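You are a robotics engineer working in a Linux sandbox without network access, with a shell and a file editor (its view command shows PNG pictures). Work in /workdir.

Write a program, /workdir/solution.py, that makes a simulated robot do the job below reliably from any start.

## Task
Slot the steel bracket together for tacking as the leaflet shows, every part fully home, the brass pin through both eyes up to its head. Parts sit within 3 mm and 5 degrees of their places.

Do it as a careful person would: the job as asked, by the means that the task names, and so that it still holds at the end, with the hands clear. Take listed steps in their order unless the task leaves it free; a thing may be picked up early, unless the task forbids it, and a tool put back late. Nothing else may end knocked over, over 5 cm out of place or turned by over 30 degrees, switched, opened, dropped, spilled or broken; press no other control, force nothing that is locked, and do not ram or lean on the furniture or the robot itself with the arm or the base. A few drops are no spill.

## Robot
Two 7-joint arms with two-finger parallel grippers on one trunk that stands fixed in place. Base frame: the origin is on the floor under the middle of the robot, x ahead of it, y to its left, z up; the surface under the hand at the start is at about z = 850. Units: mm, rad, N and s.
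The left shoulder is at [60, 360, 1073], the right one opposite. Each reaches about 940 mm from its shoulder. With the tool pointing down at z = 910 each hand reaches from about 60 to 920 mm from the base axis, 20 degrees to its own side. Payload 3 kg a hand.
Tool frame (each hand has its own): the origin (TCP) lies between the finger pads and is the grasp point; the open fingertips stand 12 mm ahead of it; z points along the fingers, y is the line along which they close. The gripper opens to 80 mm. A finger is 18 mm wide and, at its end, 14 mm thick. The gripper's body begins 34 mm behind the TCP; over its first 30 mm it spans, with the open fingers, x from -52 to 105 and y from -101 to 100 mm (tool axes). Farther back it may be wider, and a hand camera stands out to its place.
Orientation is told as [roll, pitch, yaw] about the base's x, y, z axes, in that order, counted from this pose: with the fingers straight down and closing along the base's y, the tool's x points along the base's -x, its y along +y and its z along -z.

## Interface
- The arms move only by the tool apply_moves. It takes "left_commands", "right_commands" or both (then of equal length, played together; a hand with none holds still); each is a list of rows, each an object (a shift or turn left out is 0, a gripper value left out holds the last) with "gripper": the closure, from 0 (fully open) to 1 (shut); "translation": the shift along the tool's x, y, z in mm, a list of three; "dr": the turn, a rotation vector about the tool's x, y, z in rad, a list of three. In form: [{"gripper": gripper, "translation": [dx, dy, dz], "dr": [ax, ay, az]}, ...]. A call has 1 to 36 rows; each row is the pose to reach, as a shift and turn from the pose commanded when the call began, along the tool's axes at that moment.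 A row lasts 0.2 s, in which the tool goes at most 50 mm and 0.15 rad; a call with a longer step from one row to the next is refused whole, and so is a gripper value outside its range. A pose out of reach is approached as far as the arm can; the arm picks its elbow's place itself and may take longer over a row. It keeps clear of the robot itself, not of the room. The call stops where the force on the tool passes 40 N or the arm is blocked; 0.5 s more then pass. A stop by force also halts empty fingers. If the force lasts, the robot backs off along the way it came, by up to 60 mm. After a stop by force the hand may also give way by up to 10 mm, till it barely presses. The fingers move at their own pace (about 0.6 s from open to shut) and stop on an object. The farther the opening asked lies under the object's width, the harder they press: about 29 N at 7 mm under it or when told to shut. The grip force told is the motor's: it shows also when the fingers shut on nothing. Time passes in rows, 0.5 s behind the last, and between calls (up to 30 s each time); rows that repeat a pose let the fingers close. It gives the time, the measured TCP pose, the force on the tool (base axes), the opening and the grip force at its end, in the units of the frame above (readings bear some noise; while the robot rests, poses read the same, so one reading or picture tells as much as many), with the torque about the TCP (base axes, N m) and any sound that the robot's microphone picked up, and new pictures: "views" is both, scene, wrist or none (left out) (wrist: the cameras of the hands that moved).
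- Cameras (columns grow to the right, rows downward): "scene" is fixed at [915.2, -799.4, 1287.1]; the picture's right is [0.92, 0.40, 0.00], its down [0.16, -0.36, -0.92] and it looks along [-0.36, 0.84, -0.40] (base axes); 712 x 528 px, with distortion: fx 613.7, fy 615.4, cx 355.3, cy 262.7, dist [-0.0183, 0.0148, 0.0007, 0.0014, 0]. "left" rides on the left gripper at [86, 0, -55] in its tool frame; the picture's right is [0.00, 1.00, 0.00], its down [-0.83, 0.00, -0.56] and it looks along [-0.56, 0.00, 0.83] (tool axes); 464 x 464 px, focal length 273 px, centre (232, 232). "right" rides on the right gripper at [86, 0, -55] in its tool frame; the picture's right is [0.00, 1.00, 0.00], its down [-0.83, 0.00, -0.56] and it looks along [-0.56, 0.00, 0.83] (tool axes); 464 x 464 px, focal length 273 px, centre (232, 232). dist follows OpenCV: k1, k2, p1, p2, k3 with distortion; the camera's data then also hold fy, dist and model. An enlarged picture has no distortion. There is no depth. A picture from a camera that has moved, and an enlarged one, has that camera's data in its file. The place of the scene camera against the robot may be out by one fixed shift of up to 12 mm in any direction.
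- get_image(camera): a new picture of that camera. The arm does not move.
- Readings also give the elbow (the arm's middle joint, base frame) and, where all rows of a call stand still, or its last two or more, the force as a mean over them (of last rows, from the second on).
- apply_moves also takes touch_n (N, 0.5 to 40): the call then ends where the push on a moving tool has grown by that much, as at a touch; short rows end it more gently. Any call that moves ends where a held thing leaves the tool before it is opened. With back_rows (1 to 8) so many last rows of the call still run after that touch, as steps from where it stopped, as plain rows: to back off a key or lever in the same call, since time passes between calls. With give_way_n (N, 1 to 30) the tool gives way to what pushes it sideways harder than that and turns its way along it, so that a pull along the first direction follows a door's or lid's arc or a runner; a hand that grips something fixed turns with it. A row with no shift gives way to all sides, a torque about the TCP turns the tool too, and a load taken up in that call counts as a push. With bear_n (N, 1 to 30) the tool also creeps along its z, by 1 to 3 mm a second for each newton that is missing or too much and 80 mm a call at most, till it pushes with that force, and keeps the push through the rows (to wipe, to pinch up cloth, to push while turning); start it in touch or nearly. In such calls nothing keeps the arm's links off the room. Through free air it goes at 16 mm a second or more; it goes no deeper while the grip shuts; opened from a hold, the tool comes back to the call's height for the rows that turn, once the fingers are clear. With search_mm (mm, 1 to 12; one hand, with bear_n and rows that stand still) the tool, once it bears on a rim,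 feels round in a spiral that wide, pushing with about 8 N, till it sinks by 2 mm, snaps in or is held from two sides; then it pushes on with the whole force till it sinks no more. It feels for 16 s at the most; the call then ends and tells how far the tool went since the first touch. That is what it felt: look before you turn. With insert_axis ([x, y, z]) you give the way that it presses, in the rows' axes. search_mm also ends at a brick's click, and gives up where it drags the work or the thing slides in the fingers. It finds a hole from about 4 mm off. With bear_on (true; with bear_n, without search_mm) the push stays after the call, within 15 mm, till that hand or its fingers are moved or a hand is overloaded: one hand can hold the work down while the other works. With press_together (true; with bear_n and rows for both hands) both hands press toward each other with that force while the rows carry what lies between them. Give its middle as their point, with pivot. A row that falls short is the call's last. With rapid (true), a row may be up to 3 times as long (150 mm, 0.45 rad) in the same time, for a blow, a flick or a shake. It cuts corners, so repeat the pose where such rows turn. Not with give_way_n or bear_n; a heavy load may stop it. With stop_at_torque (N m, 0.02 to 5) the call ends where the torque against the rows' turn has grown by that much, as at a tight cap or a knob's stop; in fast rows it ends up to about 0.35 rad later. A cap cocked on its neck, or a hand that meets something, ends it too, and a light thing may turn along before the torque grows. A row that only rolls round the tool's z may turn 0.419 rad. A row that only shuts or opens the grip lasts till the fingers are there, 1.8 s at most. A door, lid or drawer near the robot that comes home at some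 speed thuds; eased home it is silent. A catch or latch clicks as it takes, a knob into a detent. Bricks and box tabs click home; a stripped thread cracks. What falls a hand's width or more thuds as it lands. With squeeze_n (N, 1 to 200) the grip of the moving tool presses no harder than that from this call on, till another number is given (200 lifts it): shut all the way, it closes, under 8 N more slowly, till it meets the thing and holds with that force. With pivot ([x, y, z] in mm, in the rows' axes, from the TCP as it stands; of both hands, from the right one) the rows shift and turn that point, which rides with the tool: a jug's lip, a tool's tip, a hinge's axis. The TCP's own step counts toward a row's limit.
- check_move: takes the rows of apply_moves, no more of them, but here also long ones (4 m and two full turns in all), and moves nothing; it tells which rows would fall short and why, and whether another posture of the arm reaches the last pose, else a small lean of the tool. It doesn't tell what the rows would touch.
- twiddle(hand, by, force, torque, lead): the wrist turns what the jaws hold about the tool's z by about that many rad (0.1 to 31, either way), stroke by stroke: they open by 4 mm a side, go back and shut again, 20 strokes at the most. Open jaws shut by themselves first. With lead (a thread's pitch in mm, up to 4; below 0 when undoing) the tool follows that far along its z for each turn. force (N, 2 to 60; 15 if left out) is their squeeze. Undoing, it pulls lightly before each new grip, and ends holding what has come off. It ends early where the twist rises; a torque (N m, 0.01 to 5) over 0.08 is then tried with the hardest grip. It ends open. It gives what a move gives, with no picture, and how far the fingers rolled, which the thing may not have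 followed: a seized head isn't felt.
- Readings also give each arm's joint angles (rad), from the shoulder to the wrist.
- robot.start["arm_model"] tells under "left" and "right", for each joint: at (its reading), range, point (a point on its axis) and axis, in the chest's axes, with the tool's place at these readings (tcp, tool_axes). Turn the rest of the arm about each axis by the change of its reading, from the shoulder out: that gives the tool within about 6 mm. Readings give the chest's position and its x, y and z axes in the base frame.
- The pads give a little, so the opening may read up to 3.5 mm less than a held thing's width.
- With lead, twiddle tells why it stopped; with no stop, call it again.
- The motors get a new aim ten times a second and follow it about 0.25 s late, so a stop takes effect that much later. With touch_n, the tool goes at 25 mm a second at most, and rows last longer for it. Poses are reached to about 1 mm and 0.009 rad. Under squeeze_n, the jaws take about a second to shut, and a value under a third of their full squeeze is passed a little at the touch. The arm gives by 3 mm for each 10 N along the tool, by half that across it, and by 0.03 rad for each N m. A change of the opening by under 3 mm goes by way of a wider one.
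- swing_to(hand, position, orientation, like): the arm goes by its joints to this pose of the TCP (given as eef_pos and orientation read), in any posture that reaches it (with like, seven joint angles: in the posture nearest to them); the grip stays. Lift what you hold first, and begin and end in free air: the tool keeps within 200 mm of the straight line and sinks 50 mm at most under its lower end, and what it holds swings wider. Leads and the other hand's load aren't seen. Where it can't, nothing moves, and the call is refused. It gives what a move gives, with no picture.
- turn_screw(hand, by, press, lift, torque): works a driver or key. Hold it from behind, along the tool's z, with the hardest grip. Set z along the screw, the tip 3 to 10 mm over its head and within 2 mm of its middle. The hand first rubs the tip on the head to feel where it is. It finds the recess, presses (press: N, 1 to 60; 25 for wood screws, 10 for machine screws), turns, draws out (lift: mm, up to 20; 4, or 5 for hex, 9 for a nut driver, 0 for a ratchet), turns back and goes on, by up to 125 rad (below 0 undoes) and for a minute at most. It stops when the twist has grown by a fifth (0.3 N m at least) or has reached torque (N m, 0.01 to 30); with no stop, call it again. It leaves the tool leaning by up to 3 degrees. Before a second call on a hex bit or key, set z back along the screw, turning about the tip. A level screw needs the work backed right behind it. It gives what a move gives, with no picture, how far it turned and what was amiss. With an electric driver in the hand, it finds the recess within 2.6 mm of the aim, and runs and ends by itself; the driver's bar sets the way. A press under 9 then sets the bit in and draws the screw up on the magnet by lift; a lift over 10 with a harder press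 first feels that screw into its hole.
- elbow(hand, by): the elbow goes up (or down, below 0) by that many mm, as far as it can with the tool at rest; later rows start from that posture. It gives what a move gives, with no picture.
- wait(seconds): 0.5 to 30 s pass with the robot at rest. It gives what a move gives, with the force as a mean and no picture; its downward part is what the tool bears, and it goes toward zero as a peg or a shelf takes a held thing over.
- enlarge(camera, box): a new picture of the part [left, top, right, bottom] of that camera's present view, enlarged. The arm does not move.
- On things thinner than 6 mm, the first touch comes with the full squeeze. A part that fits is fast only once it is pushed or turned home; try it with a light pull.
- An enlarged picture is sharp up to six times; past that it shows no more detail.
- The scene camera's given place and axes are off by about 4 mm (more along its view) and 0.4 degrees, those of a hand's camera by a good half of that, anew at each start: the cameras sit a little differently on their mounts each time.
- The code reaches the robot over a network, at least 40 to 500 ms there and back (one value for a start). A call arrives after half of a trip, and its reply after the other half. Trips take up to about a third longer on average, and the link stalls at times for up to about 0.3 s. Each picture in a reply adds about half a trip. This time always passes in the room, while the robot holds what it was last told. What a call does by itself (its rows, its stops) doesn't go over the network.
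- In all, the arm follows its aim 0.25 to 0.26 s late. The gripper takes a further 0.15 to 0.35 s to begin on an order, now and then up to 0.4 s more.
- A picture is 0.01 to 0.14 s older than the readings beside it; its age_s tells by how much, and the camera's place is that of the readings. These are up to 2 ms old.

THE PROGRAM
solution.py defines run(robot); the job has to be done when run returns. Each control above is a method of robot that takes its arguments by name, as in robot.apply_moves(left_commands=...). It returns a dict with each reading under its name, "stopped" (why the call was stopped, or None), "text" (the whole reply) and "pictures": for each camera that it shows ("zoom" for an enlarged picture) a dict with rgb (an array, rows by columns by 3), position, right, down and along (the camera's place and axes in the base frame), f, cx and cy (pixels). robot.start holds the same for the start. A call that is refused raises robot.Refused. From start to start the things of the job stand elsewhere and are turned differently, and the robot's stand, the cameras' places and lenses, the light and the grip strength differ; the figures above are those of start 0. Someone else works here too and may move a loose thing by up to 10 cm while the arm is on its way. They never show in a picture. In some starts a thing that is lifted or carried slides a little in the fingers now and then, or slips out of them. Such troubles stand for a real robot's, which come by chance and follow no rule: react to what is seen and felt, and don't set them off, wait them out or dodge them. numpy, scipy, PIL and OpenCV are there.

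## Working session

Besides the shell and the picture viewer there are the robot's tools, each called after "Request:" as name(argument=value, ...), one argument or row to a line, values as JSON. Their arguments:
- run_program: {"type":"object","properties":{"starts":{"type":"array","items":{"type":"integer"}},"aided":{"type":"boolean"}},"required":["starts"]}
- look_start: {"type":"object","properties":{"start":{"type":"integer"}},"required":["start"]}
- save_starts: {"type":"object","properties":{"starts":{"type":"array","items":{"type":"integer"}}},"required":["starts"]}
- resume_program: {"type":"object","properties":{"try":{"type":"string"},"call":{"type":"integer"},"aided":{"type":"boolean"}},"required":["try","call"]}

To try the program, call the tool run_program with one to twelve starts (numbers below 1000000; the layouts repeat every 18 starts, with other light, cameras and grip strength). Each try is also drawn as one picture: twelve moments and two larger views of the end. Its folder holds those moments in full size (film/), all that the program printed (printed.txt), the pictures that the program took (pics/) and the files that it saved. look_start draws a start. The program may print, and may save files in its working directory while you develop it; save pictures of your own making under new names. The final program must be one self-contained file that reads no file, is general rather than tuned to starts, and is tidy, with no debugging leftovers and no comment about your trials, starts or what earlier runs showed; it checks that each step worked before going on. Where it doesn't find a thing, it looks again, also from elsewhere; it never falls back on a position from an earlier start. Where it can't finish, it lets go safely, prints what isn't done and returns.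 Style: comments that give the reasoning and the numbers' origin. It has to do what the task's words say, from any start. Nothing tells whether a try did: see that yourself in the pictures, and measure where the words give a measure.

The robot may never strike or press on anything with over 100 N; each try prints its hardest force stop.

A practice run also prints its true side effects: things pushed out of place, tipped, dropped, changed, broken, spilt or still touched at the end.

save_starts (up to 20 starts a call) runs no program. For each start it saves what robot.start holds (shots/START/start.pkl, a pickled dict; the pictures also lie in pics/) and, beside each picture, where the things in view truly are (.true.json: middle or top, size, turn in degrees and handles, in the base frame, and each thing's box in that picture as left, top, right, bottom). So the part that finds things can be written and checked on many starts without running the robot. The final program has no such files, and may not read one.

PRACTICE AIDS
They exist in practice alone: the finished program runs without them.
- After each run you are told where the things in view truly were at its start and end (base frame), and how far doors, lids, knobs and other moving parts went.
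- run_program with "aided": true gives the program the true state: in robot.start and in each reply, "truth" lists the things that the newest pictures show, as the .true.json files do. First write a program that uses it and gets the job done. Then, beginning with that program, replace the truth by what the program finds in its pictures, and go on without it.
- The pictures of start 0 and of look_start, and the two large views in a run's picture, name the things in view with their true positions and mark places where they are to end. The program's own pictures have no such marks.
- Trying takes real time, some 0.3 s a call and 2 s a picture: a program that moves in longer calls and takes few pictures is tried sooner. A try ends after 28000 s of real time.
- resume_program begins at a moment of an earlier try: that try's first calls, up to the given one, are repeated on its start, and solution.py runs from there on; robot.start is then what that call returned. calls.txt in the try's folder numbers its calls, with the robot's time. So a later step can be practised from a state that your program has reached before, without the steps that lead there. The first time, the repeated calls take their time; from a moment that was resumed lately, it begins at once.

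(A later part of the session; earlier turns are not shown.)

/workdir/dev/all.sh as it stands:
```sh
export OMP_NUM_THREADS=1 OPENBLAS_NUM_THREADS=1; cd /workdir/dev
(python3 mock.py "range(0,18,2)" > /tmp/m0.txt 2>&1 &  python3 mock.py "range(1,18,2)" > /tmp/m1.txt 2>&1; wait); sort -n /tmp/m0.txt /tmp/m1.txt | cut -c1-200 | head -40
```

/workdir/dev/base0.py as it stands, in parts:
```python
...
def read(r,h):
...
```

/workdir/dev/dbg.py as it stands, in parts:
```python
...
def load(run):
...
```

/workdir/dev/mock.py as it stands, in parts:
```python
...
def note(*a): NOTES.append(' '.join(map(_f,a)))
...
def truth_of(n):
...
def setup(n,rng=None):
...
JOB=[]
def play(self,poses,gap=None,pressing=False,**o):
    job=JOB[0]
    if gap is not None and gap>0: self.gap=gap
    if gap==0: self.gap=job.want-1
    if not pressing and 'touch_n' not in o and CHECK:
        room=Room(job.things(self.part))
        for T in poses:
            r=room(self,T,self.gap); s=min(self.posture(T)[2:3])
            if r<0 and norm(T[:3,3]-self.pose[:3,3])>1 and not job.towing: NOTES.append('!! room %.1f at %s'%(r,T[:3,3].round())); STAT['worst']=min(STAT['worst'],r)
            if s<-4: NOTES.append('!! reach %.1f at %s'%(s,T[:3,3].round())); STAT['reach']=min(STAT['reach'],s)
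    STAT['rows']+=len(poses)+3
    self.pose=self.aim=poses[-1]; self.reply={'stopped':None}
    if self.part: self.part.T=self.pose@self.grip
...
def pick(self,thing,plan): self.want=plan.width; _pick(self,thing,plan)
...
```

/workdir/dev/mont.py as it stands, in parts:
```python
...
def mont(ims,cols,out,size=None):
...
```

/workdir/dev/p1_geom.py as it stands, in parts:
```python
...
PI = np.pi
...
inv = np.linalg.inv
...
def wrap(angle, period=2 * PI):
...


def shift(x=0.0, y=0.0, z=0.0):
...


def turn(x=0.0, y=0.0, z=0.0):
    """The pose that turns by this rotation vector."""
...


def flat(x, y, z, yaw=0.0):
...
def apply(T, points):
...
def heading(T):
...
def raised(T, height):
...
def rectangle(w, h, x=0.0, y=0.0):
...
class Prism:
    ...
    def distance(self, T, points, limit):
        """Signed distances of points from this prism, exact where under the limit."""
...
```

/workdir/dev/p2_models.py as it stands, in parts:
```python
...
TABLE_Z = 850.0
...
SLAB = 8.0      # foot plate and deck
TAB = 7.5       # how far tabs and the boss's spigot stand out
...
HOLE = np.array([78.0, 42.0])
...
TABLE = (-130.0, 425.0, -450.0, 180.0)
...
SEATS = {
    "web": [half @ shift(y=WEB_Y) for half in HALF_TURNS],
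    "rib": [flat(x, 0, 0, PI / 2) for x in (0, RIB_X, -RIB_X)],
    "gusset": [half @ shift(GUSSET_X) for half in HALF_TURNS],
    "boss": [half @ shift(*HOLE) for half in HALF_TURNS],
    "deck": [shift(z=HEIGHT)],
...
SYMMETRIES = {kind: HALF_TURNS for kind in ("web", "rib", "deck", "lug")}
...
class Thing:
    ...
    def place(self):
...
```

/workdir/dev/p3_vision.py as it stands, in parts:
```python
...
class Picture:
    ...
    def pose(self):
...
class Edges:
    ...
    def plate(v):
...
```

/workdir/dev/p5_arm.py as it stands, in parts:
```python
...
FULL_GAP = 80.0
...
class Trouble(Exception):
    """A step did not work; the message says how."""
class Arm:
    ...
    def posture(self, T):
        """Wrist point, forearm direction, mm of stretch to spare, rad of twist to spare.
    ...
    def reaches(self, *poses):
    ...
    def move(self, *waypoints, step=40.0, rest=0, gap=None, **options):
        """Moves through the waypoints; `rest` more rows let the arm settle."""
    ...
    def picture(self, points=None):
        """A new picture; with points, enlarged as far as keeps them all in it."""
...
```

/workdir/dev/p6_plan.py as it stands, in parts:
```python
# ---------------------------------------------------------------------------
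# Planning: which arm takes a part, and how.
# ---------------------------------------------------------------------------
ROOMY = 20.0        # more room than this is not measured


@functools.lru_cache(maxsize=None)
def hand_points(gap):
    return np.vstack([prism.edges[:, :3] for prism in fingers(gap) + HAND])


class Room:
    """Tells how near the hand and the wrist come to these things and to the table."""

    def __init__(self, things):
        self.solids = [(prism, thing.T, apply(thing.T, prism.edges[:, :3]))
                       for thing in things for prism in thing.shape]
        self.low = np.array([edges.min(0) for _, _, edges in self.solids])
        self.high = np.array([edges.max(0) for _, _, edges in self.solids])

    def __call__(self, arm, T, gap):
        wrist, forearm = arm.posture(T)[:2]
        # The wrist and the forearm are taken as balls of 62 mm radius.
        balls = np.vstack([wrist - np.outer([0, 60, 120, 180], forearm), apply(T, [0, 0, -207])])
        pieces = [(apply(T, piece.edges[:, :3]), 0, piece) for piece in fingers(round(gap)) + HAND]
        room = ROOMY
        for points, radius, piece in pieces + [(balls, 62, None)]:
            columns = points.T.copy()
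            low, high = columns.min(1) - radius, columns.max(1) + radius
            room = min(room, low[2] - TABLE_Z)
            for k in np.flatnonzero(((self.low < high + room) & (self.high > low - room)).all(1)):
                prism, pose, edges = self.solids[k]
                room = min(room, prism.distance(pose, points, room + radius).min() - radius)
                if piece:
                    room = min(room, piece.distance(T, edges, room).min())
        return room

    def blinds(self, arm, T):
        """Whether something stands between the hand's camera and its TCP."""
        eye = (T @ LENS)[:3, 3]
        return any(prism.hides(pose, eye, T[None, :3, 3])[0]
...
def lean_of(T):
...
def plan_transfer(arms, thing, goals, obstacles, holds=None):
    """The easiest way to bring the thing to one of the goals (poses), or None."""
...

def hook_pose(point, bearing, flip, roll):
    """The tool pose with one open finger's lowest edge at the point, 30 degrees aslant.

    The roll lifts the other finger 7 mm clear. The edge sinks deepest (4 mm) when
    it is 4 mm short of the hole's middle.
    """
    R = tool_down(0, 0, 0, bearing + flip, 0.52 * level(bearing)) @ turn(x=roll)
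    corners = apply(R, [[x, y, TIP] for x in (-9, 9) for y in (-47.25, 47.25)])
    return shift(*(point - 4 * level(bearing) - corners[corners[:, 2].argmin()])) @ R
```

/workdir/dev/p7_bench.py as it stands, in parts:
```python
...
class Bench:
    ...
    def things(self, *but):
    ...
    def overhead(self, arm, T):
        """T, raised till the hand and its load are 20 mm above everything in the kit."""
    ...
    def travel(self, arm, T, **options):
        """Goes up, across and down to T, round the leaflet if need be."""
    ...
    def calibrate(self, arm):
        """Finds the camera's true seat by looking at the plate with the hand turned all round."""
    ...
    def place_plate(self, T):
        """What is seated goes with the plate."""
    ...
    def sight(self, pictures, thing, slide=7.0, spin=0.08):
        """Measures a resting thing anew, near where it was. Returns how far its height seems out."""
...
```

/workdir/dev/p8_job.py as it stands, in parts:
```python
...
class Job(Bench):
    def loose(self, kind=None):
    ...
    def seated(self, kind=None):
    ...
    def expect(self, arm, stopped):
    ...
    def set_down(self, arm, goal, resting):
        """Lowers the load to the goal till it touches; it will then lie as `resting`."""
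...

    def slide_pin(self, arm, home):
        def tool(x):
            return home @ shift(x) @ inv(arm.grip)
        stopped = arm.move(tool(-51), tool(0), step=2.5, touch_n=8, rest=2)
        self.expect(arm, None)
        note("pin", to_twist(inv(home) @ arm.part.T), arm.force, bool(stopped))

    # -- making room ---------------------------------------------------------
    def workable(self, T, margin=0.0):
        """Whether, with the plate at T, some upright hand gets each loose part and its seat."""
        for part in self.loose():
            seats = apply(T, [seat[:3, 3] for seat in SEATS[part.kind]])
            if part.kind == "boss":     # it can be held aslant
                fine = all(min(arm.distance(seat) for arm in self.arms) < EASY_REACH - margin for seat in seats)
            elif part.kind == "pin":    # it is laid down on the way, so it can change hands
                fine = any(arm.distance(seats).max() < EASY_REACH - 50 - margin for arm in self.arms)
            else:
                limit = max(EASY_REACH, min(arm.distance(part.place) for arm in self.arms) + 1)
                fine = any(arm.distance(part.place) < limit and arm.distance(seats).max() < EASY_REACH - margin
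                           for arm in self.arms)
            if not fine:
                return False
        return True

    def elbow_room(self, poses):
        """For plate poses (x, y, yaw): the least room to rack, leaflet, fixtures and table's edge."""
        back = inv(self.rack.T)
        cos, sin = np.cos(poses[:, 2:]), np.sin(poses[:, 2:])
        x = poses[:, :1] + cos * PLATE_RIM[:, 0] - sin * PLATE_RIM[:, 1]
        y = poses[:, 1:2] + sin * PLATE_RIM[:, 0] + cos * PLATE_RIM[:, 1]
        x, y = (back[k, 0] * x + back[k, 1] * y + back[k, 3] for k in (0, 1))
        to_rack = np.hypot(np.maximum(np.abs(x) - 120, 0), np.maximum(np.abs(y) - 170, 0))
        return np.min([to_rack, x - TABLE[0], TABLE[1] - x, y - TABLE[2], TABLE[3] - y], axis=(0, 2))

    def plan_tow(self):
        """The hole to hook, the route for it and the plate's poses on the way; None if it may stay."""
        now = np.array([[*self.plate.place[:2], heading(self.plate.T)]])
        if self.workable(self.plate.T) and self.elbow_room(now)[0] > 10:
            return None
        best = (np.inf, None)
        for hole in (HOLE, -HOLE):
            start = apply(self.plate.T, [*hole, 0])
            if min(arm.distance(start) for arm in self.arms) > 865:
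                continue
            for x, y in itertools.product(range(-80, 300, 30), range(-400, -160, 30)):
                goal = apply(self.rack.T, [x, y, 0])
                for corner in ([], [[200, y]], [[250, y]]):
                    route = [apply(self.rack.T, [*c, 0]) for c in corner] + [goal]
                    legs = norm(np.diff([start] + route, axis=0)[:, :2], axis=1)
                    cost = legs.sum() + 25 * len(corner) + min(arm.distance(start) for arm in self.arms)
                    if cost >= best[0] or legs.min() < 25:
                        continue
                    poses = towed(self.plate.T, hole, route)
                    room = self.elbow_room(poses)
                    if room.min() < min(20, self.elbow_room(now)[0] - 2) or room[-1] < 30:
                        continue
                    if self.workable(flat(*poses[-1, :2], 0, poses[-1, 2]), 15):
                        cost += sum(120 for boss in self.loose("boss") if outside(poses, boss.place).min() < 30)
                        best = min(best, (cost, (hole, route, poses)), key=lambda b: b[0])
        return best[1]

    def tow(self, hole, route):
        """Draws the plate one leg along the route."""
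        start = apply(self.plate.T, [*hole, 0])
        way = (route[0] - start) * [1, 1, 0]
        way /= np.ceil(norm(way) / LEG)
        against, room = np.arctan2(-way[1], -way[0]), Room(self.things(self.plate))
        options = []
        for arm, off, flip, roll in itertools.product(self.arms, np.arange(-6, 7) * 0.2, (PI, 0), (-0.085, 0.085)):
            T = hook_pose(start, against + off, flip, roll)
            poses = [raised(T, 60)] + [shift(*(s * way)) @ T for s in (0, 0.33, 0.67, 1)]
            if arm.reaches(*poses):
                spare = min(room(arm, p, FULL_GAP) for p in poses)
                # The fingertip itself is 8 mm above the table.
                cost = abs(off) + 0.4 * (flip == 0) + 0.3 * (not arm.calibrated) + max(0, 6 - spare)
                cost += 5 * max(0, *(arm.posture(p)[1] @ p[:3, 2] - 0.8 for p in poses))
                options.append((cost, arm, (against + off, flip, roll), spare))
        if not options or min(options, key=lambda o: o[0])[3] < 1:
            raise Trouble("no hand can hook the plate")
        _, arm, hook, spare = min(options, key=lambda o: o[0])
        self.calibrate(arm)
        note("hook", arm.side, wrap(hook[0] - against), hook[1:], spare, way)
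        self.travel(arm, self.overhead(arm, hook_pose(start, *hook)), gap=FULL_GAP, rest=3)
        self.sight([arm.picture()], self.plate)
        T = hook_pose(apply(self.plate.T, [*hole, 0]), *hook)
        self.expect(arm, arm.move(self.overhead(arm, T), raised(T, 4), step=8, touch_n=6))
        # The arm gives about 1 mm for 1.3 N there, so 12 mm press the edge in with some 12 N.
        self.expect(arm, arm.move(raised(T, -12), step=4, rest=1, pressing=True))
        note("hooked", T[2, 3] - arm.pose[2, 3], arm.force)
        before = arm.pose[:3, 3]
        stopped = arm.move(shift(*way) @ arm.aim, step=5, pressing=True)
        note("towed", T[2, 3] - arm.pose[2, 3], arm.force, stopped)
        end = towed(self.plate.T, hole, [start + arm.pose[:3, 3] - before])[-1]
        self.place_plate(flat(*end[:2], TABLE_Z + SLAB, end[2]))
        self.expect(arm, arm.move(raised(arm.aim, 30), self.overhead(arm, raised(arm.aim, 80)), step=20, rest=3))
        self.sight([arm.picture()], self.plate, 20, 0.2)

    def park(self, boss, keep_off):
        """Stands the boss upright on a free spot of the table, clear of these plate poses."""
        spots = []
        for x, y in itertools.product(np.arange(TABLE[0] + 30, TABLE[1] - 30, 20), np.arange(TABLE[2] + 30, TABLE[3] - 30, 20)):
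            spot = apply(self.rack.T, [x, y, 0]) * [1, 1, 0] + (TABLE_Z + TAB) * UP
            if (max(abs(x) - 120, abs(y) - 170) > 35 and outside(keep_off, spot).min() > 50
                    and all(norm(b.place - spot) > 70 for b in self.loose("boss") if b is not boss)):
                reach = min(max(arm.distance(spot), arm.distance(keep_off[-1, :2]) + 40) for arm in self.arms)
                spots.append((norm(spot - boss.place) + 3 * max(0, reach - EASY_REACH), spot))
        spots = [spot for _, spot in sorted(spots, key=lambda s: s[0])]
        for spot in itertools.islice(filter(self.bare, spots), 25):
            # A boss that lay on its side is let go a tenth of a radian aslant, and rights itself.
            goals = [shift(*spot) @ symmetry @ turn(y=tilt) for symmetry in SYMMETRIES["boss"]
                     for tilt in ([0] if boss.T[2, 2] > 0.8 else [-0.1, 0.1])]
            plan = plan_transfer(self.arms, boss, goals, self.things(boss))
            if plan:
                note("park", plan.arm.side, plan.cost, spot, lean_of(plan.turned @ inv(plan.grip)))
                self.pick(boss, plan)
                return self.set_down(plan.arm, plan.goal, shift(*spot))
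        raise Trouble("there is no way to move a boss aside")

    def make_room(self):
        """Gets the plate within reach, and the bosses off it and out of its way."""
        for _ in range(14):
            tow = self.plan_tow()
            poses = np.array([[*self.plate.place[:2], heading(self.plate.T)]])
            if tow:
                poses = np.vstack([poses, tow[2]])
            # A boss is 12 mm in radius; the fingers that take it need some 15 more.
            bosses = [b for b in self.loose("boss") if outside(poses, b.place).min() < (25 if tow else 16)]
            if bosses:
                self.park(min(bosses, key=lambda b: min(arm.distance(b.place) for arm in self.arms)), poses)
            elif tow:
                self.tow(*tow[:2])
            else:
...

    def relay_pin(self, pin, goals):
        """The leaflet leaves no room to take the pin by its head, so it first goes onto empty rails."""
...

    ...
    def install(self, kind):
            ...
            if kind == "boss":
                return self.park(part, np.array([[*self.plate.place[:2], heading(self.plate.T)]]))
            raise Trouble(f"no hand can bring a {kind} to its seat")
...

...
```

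View /workdir/pics/v.png

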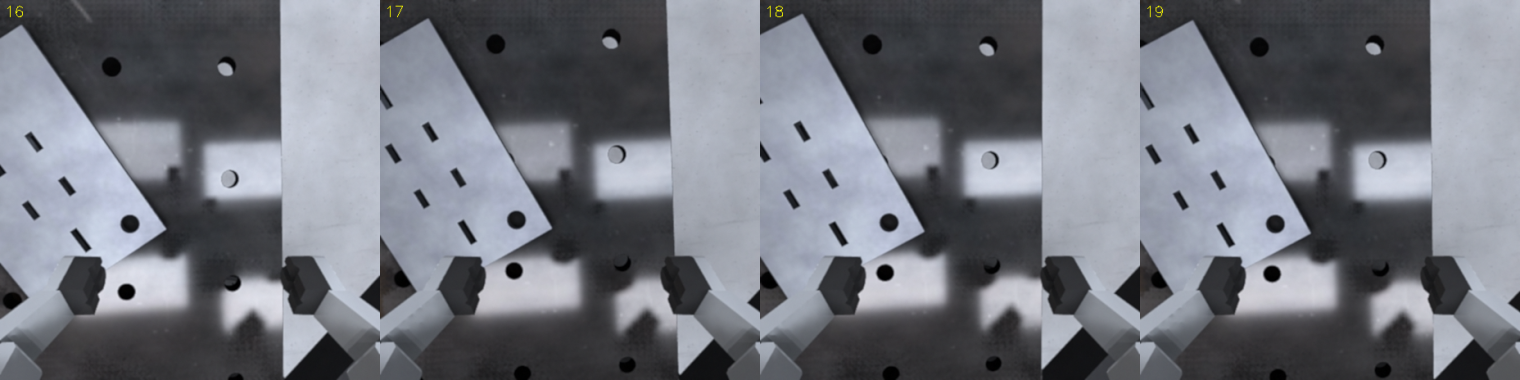

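```bash
cd /workdir/dev; python3 - <<'E'
s=open('p6_plan.py').read()
a=s.index('# ---------------------------------------------------------------------------\n# The plate is often too far'); b=s.index('def hook_pose')
s=s[:a]+'''# ---------------------------------------------------------------------------
# The plate is often too far off for upright hands. It is too wide to grip, so a
# fingertip hooks into one of its holes and tows it. On the table, a point is a
# complex number, and a stance is a pair of them: a middle and a unit turn.
# ---------------------------------------------------------------------------
EASY_REACH = 750.0      # from the shoulder; an upright hand gets to 765 at carrying height
LEG = 100.0             # the fingertip creeps out of the hole over about twice this way


def point_of(v):
    return v[0] + 1j * v[1]


def stance_of(T):
    return np.array([point_of(T[:2, 3]), np.exp(1j * heading(T))])


def pose_of(stance, z):
    return flat(stance[0].real, stance[0].imag, z, np.angle(stance[1]))


def placed(stances, points):
    """Where these points of a body lie, in each of its stances."""
    return stances[..., :1] + stances[..., 1:] * np.asarray(points)


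def outside(stances, points, half=(100, 65)):
    """How far the points lie outside a rectangle (the plate) in these stances."""
    local = (points - stances[..., 0]) / stances[..., 1]
    x, y = np.abs(local.real) - half[0], np.abs(local.imag) - half[1]
    return np.hypot(np.maximum(x, 0), np.maximum(y, 0)) + np.minimum(np.maximum(x, y), 0)


PLATE_RIM = np.concatenate([np.linspace(point_of(a), point_of(b), 6, endpoint=False) for a, b in zip(
    rectangle(200, 130), np.roll(rectangle(200, 130), -1, 0))])


def towed(stances, holes, ways, steps=6):
    """The plate's stances while its hole is drawn along the way.

    It trails like a cart on a shaft; 105 mm is the shaft's length as measured.
    """
    spin, track = stances[..., 1], []
    start = stances[..., 0] + spin * holes
    for k in range(1, steps + 1):
        spin = spin * np.exp(1j * (ways / steps / (spin * holes) * np.abs(holes)).imag / 105)
        track.append(np.stack([start + ways * k / steps - spin * holes, spin], -1))
    return np.stack(track, -2)


'''+s[b:]
open('p6_plan.py','w').write(s)

s=open('p8_job.py').read()
a=s.index('    # -- making room'); b=s.index('    def relay_pin')
s=s[:a]+'''    # -- making room ---------------------------------------------------------
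    def in_rack_frame(self, points):
        rack = stance_of(self.rack.T)
        return (points - rack[0]) / rack[1]

    def shortfall(self, stances):
        """How far the plate is from where an upright hand gets both each loose part and its seat."""
        # Hand and wrist stand out some 130 mm from the plate's middle, whichever way they are turned.
        middle = self.in_rack_frame(stances[..., 0])
        worst = np.maximum(middle.real - TABLE[1], middle.imag - TABLE[3]) + 130
        for part in self.loose():
            seats = placed(stances, [point_of(seat[:2, 3]) for seat in SEATS[part.kind]])
            far = np.array([np.abs(seats - point_of(arm.shoulder)) for arm in self.arms])
            if part.kind == "boss":     # these two can be laid down on the way, and so change hands
                far = far.min(0).max(-1)
            elif part.kind == "pin":
                far = far.max(-1).min(0) + 50
            else:
                to_part = np.array([arm.distance(part.place) for arm in self.arms])
                far = far[to_part <= max(EASY_REACH, to_part.min())].max(-1).min(0)
            worst = np.maximum(worst, far - EASY_REACH)
        return worst

    def clearance(self, points):
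        """How far points of the table are from the rack, the leaflet, the fixtures and the edge."""
        p = self.in_rack_frame(points)
        return np.min([outside(np.array([0, 1]), p, (120, 170)), p.real - TABLE[0], TABLE[1] - p.real,
                       p.imag - TABLE[2], TABLE[3] - p.imag], axis=0)

    def plan_hook(self, hole, way):
        """The arm and the angles of hook_pose that suit this leg best, or None."""
        start, way = apply(self.plate.T, [hole.real, hole.imag, 0]), np.array([way.real, way.imag, 0])
        against, options = np.arctan2(-way[1], -way[0]), []
        for arm, off, flip, roll in itertools.product(self.arms, np.arange(-5, 6) * 0.2, (PI, 0), (-0.085, 0.085)):
            T = hook_pose(start, against + off, flip, roll)
            poses = [raised(T, 60)] + [shift(*(s * way)) @ T for s in (0, 0.33, 0.67, 1)]
            if arm.reaches(*poses):
                # With the forearm in line with the tool the wrist has to spin to keep the pose.
                cost = abs(off) + 0.4 * (flip == 0) + 0.3 * (not arm.calibrated) + 5 * max(
                    0, *(arm.posture(p)[1] @ p[:3, 2] - 0.8 for p in poses))
                options.append((cost, arm, (against + off, flip, roll), poses))
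        room = Room(self.things(self.plate, *self.loose("boss")))
        for _, arm, hook, poses in sorted(options, key=lambda option: option[0]):
            if all(room(arm, p, FULL_GAP) > 6 for p in poses):     # the fingertip is 8 mm above the table
                return arm, hook
        return None

    def plan_tow(self):
        """The first leg (hole, way, arm, hook) and the plate's whole track; None if it may or must stay."""
        now = stance_of(self.plate.T)
        least = self.clearance(placed(now, PLATE_RIM)).min()
        if self.seated("boss") or (self.shortfall(now) < 0 and least > 10):
            return None
        moves = np.array(list(itertools.product(
            (point_of(HOLE), -point_of(HOLE)),
            np.outer([LEG, LEG / 2], np.exp(2j * PI * np.arange(20) / 20)).ravel())))
        hook_for = functools.lru_cache(lambda k: self.plan_hook(*moves[k]))
        bosses = np.array([point_of(boss.place) for boss in self.loose("boss")])
        tracks, firsts = now[None, None], None
        # A beam search: every leg is tried on the 200 best tracks so far.
        for _ in range(8):
            n, k = np.indices((len(tracks), len(moves))).reshape(2, -1)
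            last, (holes, ways) = tracks[n, -1], moves[k].T
            fine = np.cos(np.angle(ways / (last[:, 1] * holes))) > -0.3     # pushed, it would jackknife
            # The hand leans against the way, and gains reach if that is outward.
            outward = [last[:, 0] + last[:, 1] * holes - point_of(arm.shoulder) for arm in self.arms]
            fine &= np.any([np.abs(out) < EASY_REACH + 110 * np.cos(np.maximum(np.abs(np.angle(-ways / out)) - 0.8, 0))
                            for out in outward], axis=0)
            n, k, legs = n[fine], k[fine], towed(last[fine], holes[fine], ways[fine])
            room = self.clearance(placed(legs, PLATE_RIM)).min(-1)
            fine = room.min(1) > min(20, least - 2)
            tracks = np.concatenate([tracks[n[fine]], legs[fine]], axis=1)
            firsts = k[fine] if firsts is None else firsts[n[fine]]
            lack = np.maximum(self.shortfall(tracks[:, -1]) + 15, 30 - room[fine, -1])
            in_the_way = (outside(tracks[:, :, None], bosses).min(1) < 30).sum(1)
            order = np.argsort(np.maximum(lack, -20) + 100 * in_the_way)
            for i in order[lack[order] < 0]:
                if hook_for(firsts[i]):
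                    return (*moves[firsts[i]], *hook_for(firsts[i])), tracks[i]
            cells = np.round(tracks[order, -1] * [1 / 15, 4])
            keep = order[np.sort(np.unique(cells, axis=0, return_index=True)[1])[:200]]
            tracks, firsts = tracks[keep], firsts[keep]
        return None

    def tow(self, hole, way, arm, hook):
        """Draws the plate's hole along the way."""
        def hooked():
            return hook_pose(apply(self.plate.T, [hole.real, hole.imag, 0]), *hook)
        self.calibrate(arm)
        note("hook", arm.side, hole, wrap(hook[0] - np.angle(-way)), hook[1:], np.round(way))
        self.travel(arm, self.overhead(arm, hooked()), gap=FULL_GAP, rest=3)
        self.sight([arm.picture()], self.plate)
        T = hooked()
        self.expect(arm, arm.move(self.overhead(arm, T), raised(T, 4), step=8, touch_n=6))
        # The plate slides under about 8 N; half as much again keeps the edge in the hole.
        press = dict(bear_n=13, insert_axis=(-arm.aim[2, :3]).tolist())
        arm.play([arm.aim] * 6, **press)
        note("hooked", T[2, 3] - arm.pose[2, 3], arm.force)
        before = point_of(arm.pose[:2, 3])
        stopped = arm.move(shift(way.real, way.imag) @ arm.aim, step=5, **press)
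        note("towed", T[2, 3] - arm.pose[2, 3], arm.force, stopped)
        track = towed(stance_of(self.plate.T), hole, point_of(arm.pose[:2, 3]) - before)
        self.place_plate(pose_of(track[-1], TABLE_Z + SLAB))
        self.expect(arm, arm.move(raised(arm.aim, 30), self.overhead(arm, raised(arm.aim, 80)), step=20, rest=3))
        self.sight([arm.picture()], self.plate, 20, 0.2)

    def park(self, boss, track):
        """Stands the boss upright on a free spot of the table, clear of the plate's track."""
        x, y = np.meshgrid(np.arange(TABLE[0], TABLE[1], 15), np.arange(TABLE[2], TABLE[3], 15))
        local = (x + 1j * y).ravel()
        spots = placed(stance_of(self.rack.T), local)
        free = (self.clearance(spots) > 32) & (outside(track[:, None], spots).min(0) > 45)
        for other in self.loose("boss"):
            free &= np.abs(spots - point_of(other.place)) > 60
        # It is best where an upright hand can take it on to the plate, away from tall things.
        onward = np.min([np.maximum(np.abs(spots - point_of(arm.shoulder)), abs(track[-1, 0] - point_of(arm.shoulder)))
                         for arm in self.arms], axis=0)
        awkward = np.max([onward + 25 - EASY_REACH, local.real + 120 - TABLE[1], local.imag + 100 - TABLE[3]], axis=0)
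        cost = np.abs(spots - point_of(boss.place)) + 30 * np.maximum(awkward, 0)
        tried = []
        for spot in spots[free][np.argsort(cost[free])]:
            if len(tried) == 12:
                break
            resting = shift(spot.real, spot.imag, TABLE_Z + TAB)
            if all(abs(spot - other) > 40 for other in tried) and self.bare(resting[:3, 3]):
                tried.append(spot)
                # A boss that lay on its side is let go a tenth of a radian aslant, and rights itself.
                goals = [resting @ symmetry @ turn(y=tilt) for symmetry in SYMMETRIES["boss"]
                         for tilt in ([0] if boss.T[2, 2] > 0.8 else [-0.1, 0.1])]
                plan = plan_transfer(self.arms, boss, goals, self.things(boss))
                if plan:
                    note("park", plan.arm.side, plan.cost, resting[:2, 3], lean_of(plan.turned @ inv(plan.grip)))
                    self.pick(boss, plan)
                    return self.set_down(plan.arm, plan.goal, resting)
        raise Trouble("there is no way to move a boss aside")

    def make_room(self):
        """Gets the plate within reach, and the bosses off it and out of its way."""
        for _ in range(14):
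            leg, track = self.plan_tow() or (None, stance_of(self.plate.T)[None])
            # A boss is 12 mm in radius; the fingers that take it need some 15 more.
            bosses = [b for b in self.loose("boss") if outside(track, point_of(b.place)).min() < (25 if leg else 16)]
            if bosses:
                self.park(min(bosses, key=lambda b: min(arm.distance(b.place) for arm in self.arms)), track)
            elif leg:
                self.tow(*leg)
            else:
                return
        raise Trouble("the plate could not be brought within reach")

'''+s[b:]
s=s.replace("return self.park(part, np.array([[*self.plate.place[:2], heading(self.plate.T)]]))","return self.park(part, stance_of(self.plate.T)[None])")
open('p8_job.py','w').write(s)
s=open('mock.py').read()
s=s.replace("if not pressing and 'touch_n' not in o and CHECK:","if 'bear_n' not in o and 'touch_n' not in o and CHECK:")
open('mock.py','w').write(s)
E
sed -i 's/python3 mock.py/timeout 560 python3 mock.py/g' all.sh; sh all.sh
```

```text
0 13 tows 2 parks 2 left 4 maxcost 17 plate [ 469. -226.] 385s room 99 reach 0 cpu 26 
1 13 tows 4 parks 1 left 6 maxcost 17 plate [ 431. -239.] 449s room 99 reach 0 cpu 41 
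2 13 tows 4 parks 2 left 1 maxcost 17 plate [ 496. -229.] 427s room 99 reach 0 cpu 37 
3 13 tows 0 parks 1 left 0 maxcost 18 plate [ 613. -326.] 302s room 99 reach 0 cpu 22 
4 13 tows 4 parks 0 left 3 maxcost 19 plate [ 509. -160.] 385s room 99 reach 0 cpu 23 
5 13 tows 6 parks 1 left 5 maxcost 17 plate [ 472. -217.] 466s room 99 reach 0 cpu 27 
6 13 tows 4 parks 2 left 5 maxcost 17 plate [ 461. -180.] 432s room 99 reach 0 cpu 30 
7 13 tows 5 parks 1 left 6 maxcost 17 plate [ 462. -228.] 453s room 99 reach 0 cpu 26 
8 13 tows 0 parks 1 left 0 maxcost 18 plate [ 607. -323.] 306s room 99 reach 0 cpu 22 
9 0 tows 0 parks 0 left 0 maxcost 0 plate [ 800. -143.] 0s room 99 reach 0 cpu 7 Trouble('there is no way to move a boss aside')
10 1 tows 0 parks 1 left 0 maxcost 3 plate [ 804. -104.] 42s room 99 reach 0 cpu 3 Trouble('no hand can bring a web to its seat')
11 13 tows 5 parks 2 left 5 maxcost 17 plate [ 507. -152.] 458s room 99 reach 0 cpu 26 
12 13 tows 1 parks 1 left 0 maxcost 18 plate [ 720. -303.] 320s room 99 reach 0 cpu 20 
13 13 tows 5 parks 2 left 2 maxcost 17 plate [ 494. -213.] 461s room 99 reach 0 cpu 28 
14 13 tows 4 parks 2 left 3 maxcost 17 plate [ 450. -219.] 431s room 99 reach 0 cpu 24 
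15 13 tows 2 parks 1 left 0 maxcost 18 plate [ 685. -189.] 359s room 99 reach 0 cpu 25 
16 8 tows 0 parks 1 left 0 maxcost 12 plate [ 721. -233.] 180s room 99 reach 0 cpu 18 Trouble('there is no way to move a boss aside')
17 13 tows 5 parks 1 left 0 maxcost 17 plate [ 679. -286.] 400s room 99 reach 0 cpu 33 
```

```bash
cd /workdir/dev; cat > m3.py <<'E'
from mock import *
for n in (9,16,10):
    job=setup(n); JOB[:]=[job]
    print(n,'plate',job.in_rack_frame(stance_of(job.plate.T)[0]).round(), np.degrees(heading(job.plate.T)-heading(job.rack.T)).round(), 'clear',job.clearance(placed(stance_of(job.plate.T),PLATE_RIM)).min().round(), 'short',job.shortfall(stance_of(job.plate.T)).round())
    print(' holes',job.in_rack_frame(placed(stance_of(job.plate.T),[point_of(HOLE),-point_of(HOLE)])).round())
    for b in job.loose('boss'): print(' boss',b.place.round(),job.in_rack_frame(point_of(b.place)).round(),b.T[:3,2].round(2),[a.distance(b.place).round() for a in job.arms], outside(stance_of(job.plate.T),point_of(b.place)).round())
    print([ (t['centre'],t['yaw'],t['tilt']) for t in truth_of(n) if 'boss' in t['name']])
    t=job.plan_tow(); print(t and (t[0][:2],job.in_rack_frame(t[1][::6,0]).round()))
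E
export OMP_NUM_THREADS=1; python3 m3.py | sed 's/np.float64//g'
cat > m4.py <<'E'
from dbg import *
ims=[]
for n in (9,16,10):
    s=pickle.load(open(f'/workdir/shots/{n}/start.pkl','rb')); ims.append(s['pictures']['scene']['rgb'][150:500,100:712])
mont(ims,2,'/workdir/pics/v.png')
E
python3 m4.py
```

```text
9 plate (276+29j) 35.0 clear 30.0 short 110.0
 holes [315.+108.j 236. -50.j]
 boss [ 747. -233.  862.] (301-73j) [-0.99  0.12  0.  ] [(699.0), (908.0)] 33.0
 boss [816. -89. 866.] (250+79j) [0. 0. 1.] [(803.0), (880.0)] -9.0
[([744.0, -233.0, 862.0], -7.0, 90), ([816.0, -89.0, 869.0], 86.0, 0)]
((np.complex128(-78-42j), np.complex128(-58.77852522924726-80.90169943749478j)), array([276. +29.j, 257. -61.j, 258.-160.j]))
16 plate (270-55j) -49.0 clear 36.0 short -22.0
 holes [353.-87.j 188.-24.j]
 boss [372. -90. 862.] (-77-201j) [-0.71  0.71  0.  ] [(413.0), (548.0)] 293.0
 boss [ 698. -176.  866.] (214-31j) [0. 0. 1.] [(664.0), (833.0)] -38.0
[([370.0, -88.0, 862.0], -45.0, 90), ([698.0, -176.0, 869.0], 111.0, 0)]
None
10 plate (252+98j) 181.0 clear 15.0 short 113.0
 holes [175. +55.j 329.+142.j]
 boss [775. -35. 866.] (184+129j) [0. 0. 1.] [(785.0), (817.0)] -32.0
 boss [658. 175. 858.] (-45+203j) [0. 0. 1.] [(802.0), (626.0)] 200.0
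[([775.0, -35.0, 869.0], 157.0, 0), ([658.0, 175.0, 861.0], -148.0, 0)]
None
```

View /workdir/pics/v.png

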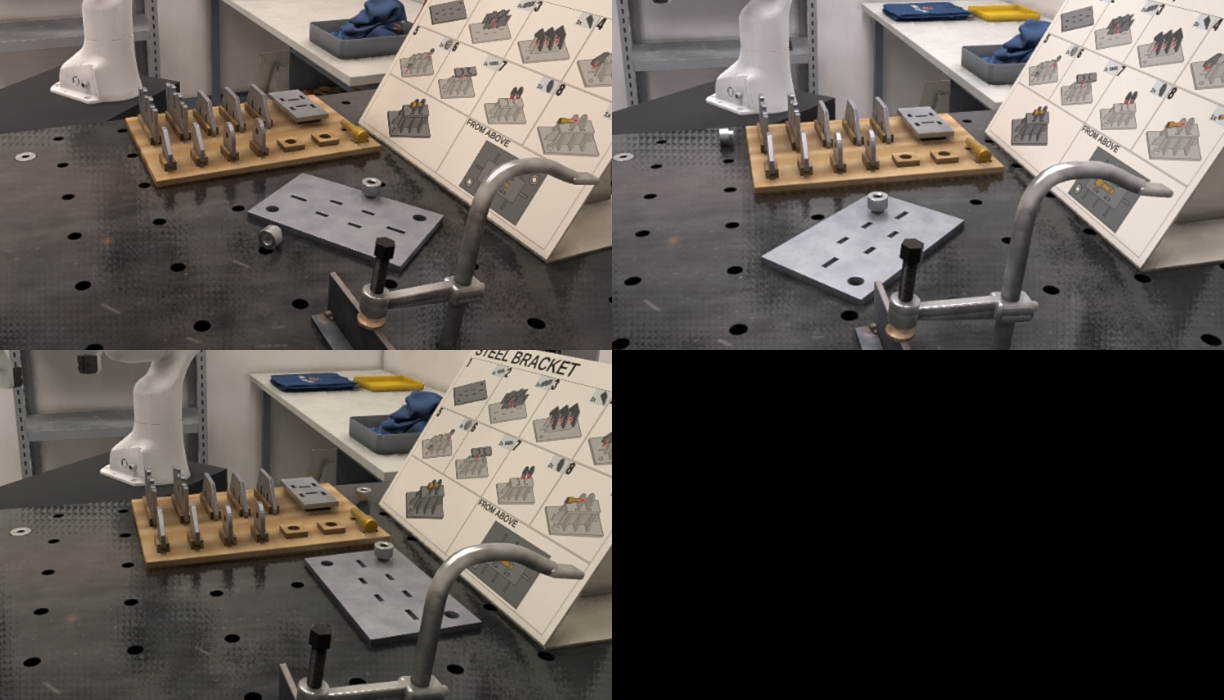

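```bash
cd /workdir; for r in 006_start4 007_start1 008_start13 009_start13 010_start13; do echo "== $r"; head -c 900 runs/$r/printed.txt; echo; done; grep -n "def run" -A32 dev/e6.py | cut -c1-190 | head -50
```

```text
== 006_start4
go left [ 450.  480. 1200.] err [-0.8 -2.5  0.8] [0. 0. 0.] F [1.3, 1.0, 0.2] stop None t 2.8
{'stopped': None, 'text': 'right hand would fall short: row 2 (row 2: the arm is stretched; short by 97.0 mm and 0.0 rad; no clear posture reaches the last pose from here)', 'right hand would fall short': 'row 2 (row 2: the arm is stretched; short by 97.0 mm and 0.0 rad; no clear posture reaches the last pose from here)', 'pictures': {}}
{'stopped': None, 'text': 'every row is in reach', 'every row is in reach': '', 'pictures': {}}
{'stopped': None, 'text': 'every row is in reach', 'every row is in reach': '', 'pictures': {}}
[ 962.2 -758.1 1312.6] [-0.2856  0.857  -0.4289]
go right [ 640.  -250.  1112.6] err [-0.6  0.5  0.7] [0.     0.     0.0011] F [0.2, 0.3, -0.3] stop None t 5.9
go right [ 640.  -250.  1112.6] err [-0.3 -1.  -0.4] [-0.002   0.002  -0.0021] F [0.4, 0.0, -0.5] stop None t 10.4
== 007_start1
go left [ 450.  480. 1200.] err [ 0.7 -0.2  0.7] [ 0.003 -0.002  0.002] F [0.5, -1.2, -0.6] stop None t 2.4
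   plate [752.0, -189.0, 854.0] -141.0
go right [ 662.6 -261.4  924.5] err [0.67 3.57 0.9 ] [-0.001   0.002  -0.0013] F [0.5, 0.0, -0.6] stop None t 4.8
go right [ 662.6 -261.4  864.5] err [-0.83 -3.43 -1.2 ] [-0.002   0.     -0.0003] F [-0.9, -0.7, 0.2] stop None t 6.2
push [664.7, -263.1, 863.5] [0.2, 0.0, 0.7] [0.0, 0.01, 0.0] None
push [668.3, -259.8, 863.5] [0.7, -0.1, 0.4] [0.02, -0.02, -0.02] None
push [670.0, -258.9, 863.7] [-2.7, -2.0, 0.8] [-0.07, -0.05, -0.09] None
push [673.5, -256.3, 863.5] [-2.9, -2.9, 1.8] [-0.06, -0.01, -0.06] None
push [677.0, -253.5, 864.0] [-4.2, -3.5, 1.6] [-0.02, 0.06, -0.03] None
push [680.5, -250.6, 864.1] [-2.7, -4.0, 1.6] [-0.02, -0.01, 0.0] None
   plate [763.0, -180.0, 854.0] -141.0
go right [ 763. -180.  906.] err [-0.4  2.   1.8] [-0.00
== 008_start13

== 009_start13
cal [ 0.991 -0.073 -1.123  0.009  0.324  1.406 -0.734  0.001  0.006 -0.003] 0.3152178685826517
reach (np.float64(2.8642423540990336), np.float64(0.22842990056410262))
above [ 837.2 -124.5  893.7] err [0. 0. 0.] F [ 0.23 -0.03 -0.23] None 25.9
near [ 835.2 -126.2  877.8] err [-0.439  0.335 -0.351] F [0.2 0.7 0.4] None 27.8
down [ 835.2 -126.5  873.9] err [ 0. -0.  0.] F [-0.5  0.8  0.7] stopped in row 9 (right hand): the force on the tool changed by as much as was asked; the commanded pose now lies on the row's line, as far along as the tool got 30.4
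depth 0.8193311227819322
drag [ 816.2 -145.1  876.5] err [ 0.  0. -0.] F [3.4 4.1 5.7] None 32.5
    [860.0, -88.0, 854.0] -132.0 hole [ 827.462 -191.134  858.   ]
drag [ 746.8 -217.9  869.4] err [0. 0. 0.] F [ 0.6  0.  -0.5] None 36.7
    [860.0, -88.0, 854.0] -132.0 hole [ 756.752 -261.845  858.   ]
drag [ 662.4 -307.6  872.8] err [ 0.158 -
== 010_start13
flat 0.3 ['-0.6:0.8', '-0.4:2.1', '-0.3:4.0', '-0.2:5.1', '-0.4:7.3', '-0.4:7.1', '-0.2:9.0', '-0.1:10.1', '0.1:11.1', '0.3:13.1'] [-3.08 -0.84 13.07]
flat 0.52 ['-1.0:0.6', '-0.8:2.1', '-0.6:4.0', '-0.5:5.5', '-0.5:5.5', '0.0:6.7', '0.1:8.2', '0.3:10.0', '0.4:11.3', '0.3:12.8'] [-3.47 -0.35 12.75]
flat 0.75 ['-0.8:0.1', '-0.3:1.1', '-0.1:3.5', '-0.1:3.3', '0.1:5.2', '0.2:6.5', '0.3:7.8', '0.4:9.7', '0.4:10.9', '0.5:12.8'] [-0.38 -1.   12.79]
hole 0.52 0 ['0.7:0.1', '0.9:1.8', '0.9:2.3', '1.1:3.9', '1.2:5.3', '1.3:6.4', '1.5:8.1', '1.5:8.4', '1.6:9.5', '1.8:11.1', '2.0:12.0'] [-2.57  2.89 12.03]
hole 0.52 4 ['0.4:-0.1', '1.2:-0.0', '1.7:1.0', '2.7:2.3', '3.1:3.6', '3.1:4.1', '3.2:5.3', '3.5:7.0', '3.6:8.2', '3.7:9.2', '3.9:10.7'] [-2.57  0.29 10.71]
hole 0.75 0 ['2.2:-0.1', '2.2:0.1', '3.1:-0.3', '3.4:1.8', '4.0:3.6', '4.1:3.9', '4.2:5.3', '4.4:6.4', '4.4:6.8', '4.5:7.6', '4.5:9.4'] [-5.
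1:def run(robot):
2-    np.set_printoptions(precision=3,suppress=True)
3-    R,L=Arm(robot,'right'),Arm(robot,'left')
4-    def look(arm,point,twists,leans,dist,tag,pts=None):
5-        point=np.array(point,float); out=arm.outward(point); az=np.arctan2(out[1],out[0])
6-        for tw in twists:
7-            for lean in leans:
8-                d=dist
9-                T=arm.facing(point,d,az+tw,out*lean)
10-                while T[2,3]<LOOK_Z: d+=10; T=arm.facing(point,d,az+tw,out*lean)
11-                if arm.reaches(T):
12-                    try: arm.travel(T,LOOK_Z,rest=3)
13-                    except Trouble as e: print('TROUBLE',e,tag,tw,lean,arm.posture(T)[2:],arm.reply['text'][-400:])
14-                    TAG[0]=tag; arm.picture(pts); break
15-            else: print('none',tag,tw)
16-    park=lambda a:a.travel(tool_down(380,a.shoulder[1]*1.3,1150,0),LOOK_Z)
17-    park(L)
18-    look(R,[620,-300,850],[0],[-.3,-.15,0],420,'survey')
19-    look(R,[800,-150,850],[0],[-.3,-.15,0,.1],420,'survey')
20-    look(R,[560,0,850],[0],[-.3,-.15,0,.1],420,'survey')
21-    tr=robot.get_image(camera='scene')['truth']; tr=tr['things'] if isinstance(tr,dict) else tr
22-    t=[t for t in tr if 'foot' in t['name']][0]; P=flat(*t['centre'][:2],858,np.radians(t['yaw']))
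23-    pts=apply(P,np.c_[rectangle(206,136),np.zeros(4)])
24-    look(R,P[:3,3],[-1.3,0,1.5,3.0],[0,.15,.3,.45,.6],280,'cal',pts)
25-    look(R,P[:3,3],[3.0],[.6,.45],420,'cal',pts)
26-    park(R)
27-    look(L,[750,100,850],[0],[-.3,-.15,0,.1],420,'survey')
28-    look(L,[520,100,850],[0],[-.3,-.15,0,.1],420,'survey')
29-    save_log()
```

```bash
cd /workdir; tail -c +900 runs/007_start1/printed.txt | cut -c1-140 | head -40; grep -n "def run" -A32 runs/007_start1/solution.py | cut -c1-170 | tail -22
```

```text
02   0.002  -0.0003] F [-0.8, -0.2, 0.0] stop None t 17.4
go right [ 763. -180.  876.] err [ 0.6  0.4 -1.4] [-0.002   0.     -0.0003] F [0.1, -0.1, 0.2] stop None t 18.4
bear [763.7, -180.1, 870.4] [-5.6, -1.9, 11.4] [-0.04, 0.12, -0.01] None
drag [762.2, -181.2, 870.5] [4.5, 4.5, 12.4] [0.09, 0.06, -0.08] None
drag [758.1, -183.9, 870.3] [6.4, 5.2, 12.8] [0.09, 0.06, -0.02] None
drag [753.1, -188.3, 870.5] [3.7, 4.2, 11.9] [0.05, 0.09, -0.03] None
drag [748.3, -191.9, 870.4] [3.1, 4.6, 13.0] [0.03, 0.08, -0.07] None
   plate [762.0, -181.0, 854.0] -141.0
go right [ 762. -181.  906.] err [-1.4  0.4  0.1] [-0.001   0.     -0.0003] F [0.3, 0.1, 0.5] stop None t 30.9
go right [ 762. -181.  876.] err [ 1.3 -0.3 -0.9] [ 0.      0.     -0.0003] F [0.1, 0.2, 0.3] stop None t 32.0
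bear [763.2, -181.3, 870.1] [-4.9, -0.1, 16.7] [0.13, 0.38, 0.02] None
drag [762.6, -181.7, 870.2] [7.3, 3.7, 16.3] [0.3, 0.33, -0.19] None
drag [758.5, -185.2, 870.4] [7.1, 6.5, 18.2] [0.26, 0.27, -0.19] None
drag [753.6, -189.1, 870.3] [6.7, 6.6, 18.4] [0.35, 0.3, -0.26] None
drag [748.9, -193.0, 870.4] [6.8, 5.1, 16.8] [0.32, 0.27, -0.22] None
   plate [759.0, -183.0, 854.0] -140.0
go right [ 759. -183.  906.] err [-0.4  0.2 -0.9] [-0.      0.002   0.0031] F [-0.1, -0.4, -1.0] stop None t 44.9
go right [ 759. -183.  876.] err [1.3 0.4 0.7] [0.002  0.     0.0021] F [-0.3, -0.1, 0.3] stop None t 45.9
bear [759.8, -182.4, 870.3] [-9.8, -3.1, 21.9] [-0.06, 0.32, 0.01] None
drag [759.7, -182.5, 870.4] [6.2, 5.2, 22.2] [0.11, 0.24, -0.05] None
drag [758.6, -183.1, 870.4] [0.2, -0.1, 1.7] [0.03, 0.07, 0.01] stopped in row 4 (right hand): the force on the tool passed its limit at 40 
drag [759.0, -183.0, 870.5] [6.5, 5.7, 21.2] [0.18, 0.19, -0.06] None
drag [754.9, -186.0, 870.7] [9.7, 7.5, 20.8] [0.15, 0.2, -0.1] None
   plate [757.0, -185.0, 854.0] -140.0
go right [ 726.3 -201.8 1045.2] err [-1.33  2.16  0.39] [-0.0018 -0.003  -0.001 ] F [0.3, 0.6, 0.1] stop None t 59.4
go right [ 752.3 -164.1  964. ] err [ 1.79 -2.87  0.66] [-0.0013 -0.001  -0.0025] F [0.3, -0.2, 0.2] stop None t 63.6
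['time_s: 63.6', 'right_eef_pos: [754.1, -167.0, 964.7]', 'right_orientation: [0.003, 0.599, 2.603]', 'right_wrist_force: [0.3, -0.2, 0.2]',
51-        t=[t for t in r['truth']['things'] if 'foot' in t['name']][0] if isinstance(r['truth'],dict) else [t for t in r['truth'] if 'foot' in t['name']][0]
52-        print('   plate',t['centre'],t['yaw']); return np.array(t['centre'][:2]+[858.]),np.radians(t['yaw']%180)
53-    c,a=plate()
54-    def rep(n): print(n,x.r['right_eef_pos'],x.r['right_wrist_force'],x.r['right_wrist_torque'],x.r['stopped'])
55-    G=tool(c+rz(a)@[-115,0,-8+12+2.5],a); U=G.copy(); U[2,3]+=60
56-    x.go(h,U); x.go(h,G,step=20)
57-    for i in range(6):
58-        x.r=robot.apply_moves(right_commands=[{'translation':[-1*k,0,0]} for k in range(1,5)]); rep('push')
59-    x.r=robot.apply_moves(right_commands=[{'translation':[10,0,0]},{'translation':[10,0,-40]}])
60-    c,a=plate()
61-    for N in (12,17,22):
62-        G=tool(c+[0,0,18],a); U=G.copy(); U[2,3]+=30
63-        x.go(h,U); x.go(h,G,step=20)
64-        x.r=robot.apply_moves(right_commands=[{'translation':[0,0,2*k]} for k in range(1,8)],touch_n=6)
65-        x.r=robot.apply_moves(right_commands=[{}]*5,bear_n=N); rep('bear')
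66-        for i in range(4):
67-            x.r=robot.apply_moves(right_commands=[{'translation':[1*k,0,0]} for k in range(1,7)],bear_n=N); rep('drag')
68-        x.r=robot.apply_moves(right_commands=[{'translation':[0,0,-30]}])
69-        c,a=plate()
70-    r=x.go(h,campose(c,280,0.5,0.2),grip=0,hold=2)
71-    r=x.go(h,campose(c+[30,0,0],200,2.6,0.6),hold=2); print([l for l in r['text'].split('\n') if not l.startswith('left')])
72-    x.save()
```

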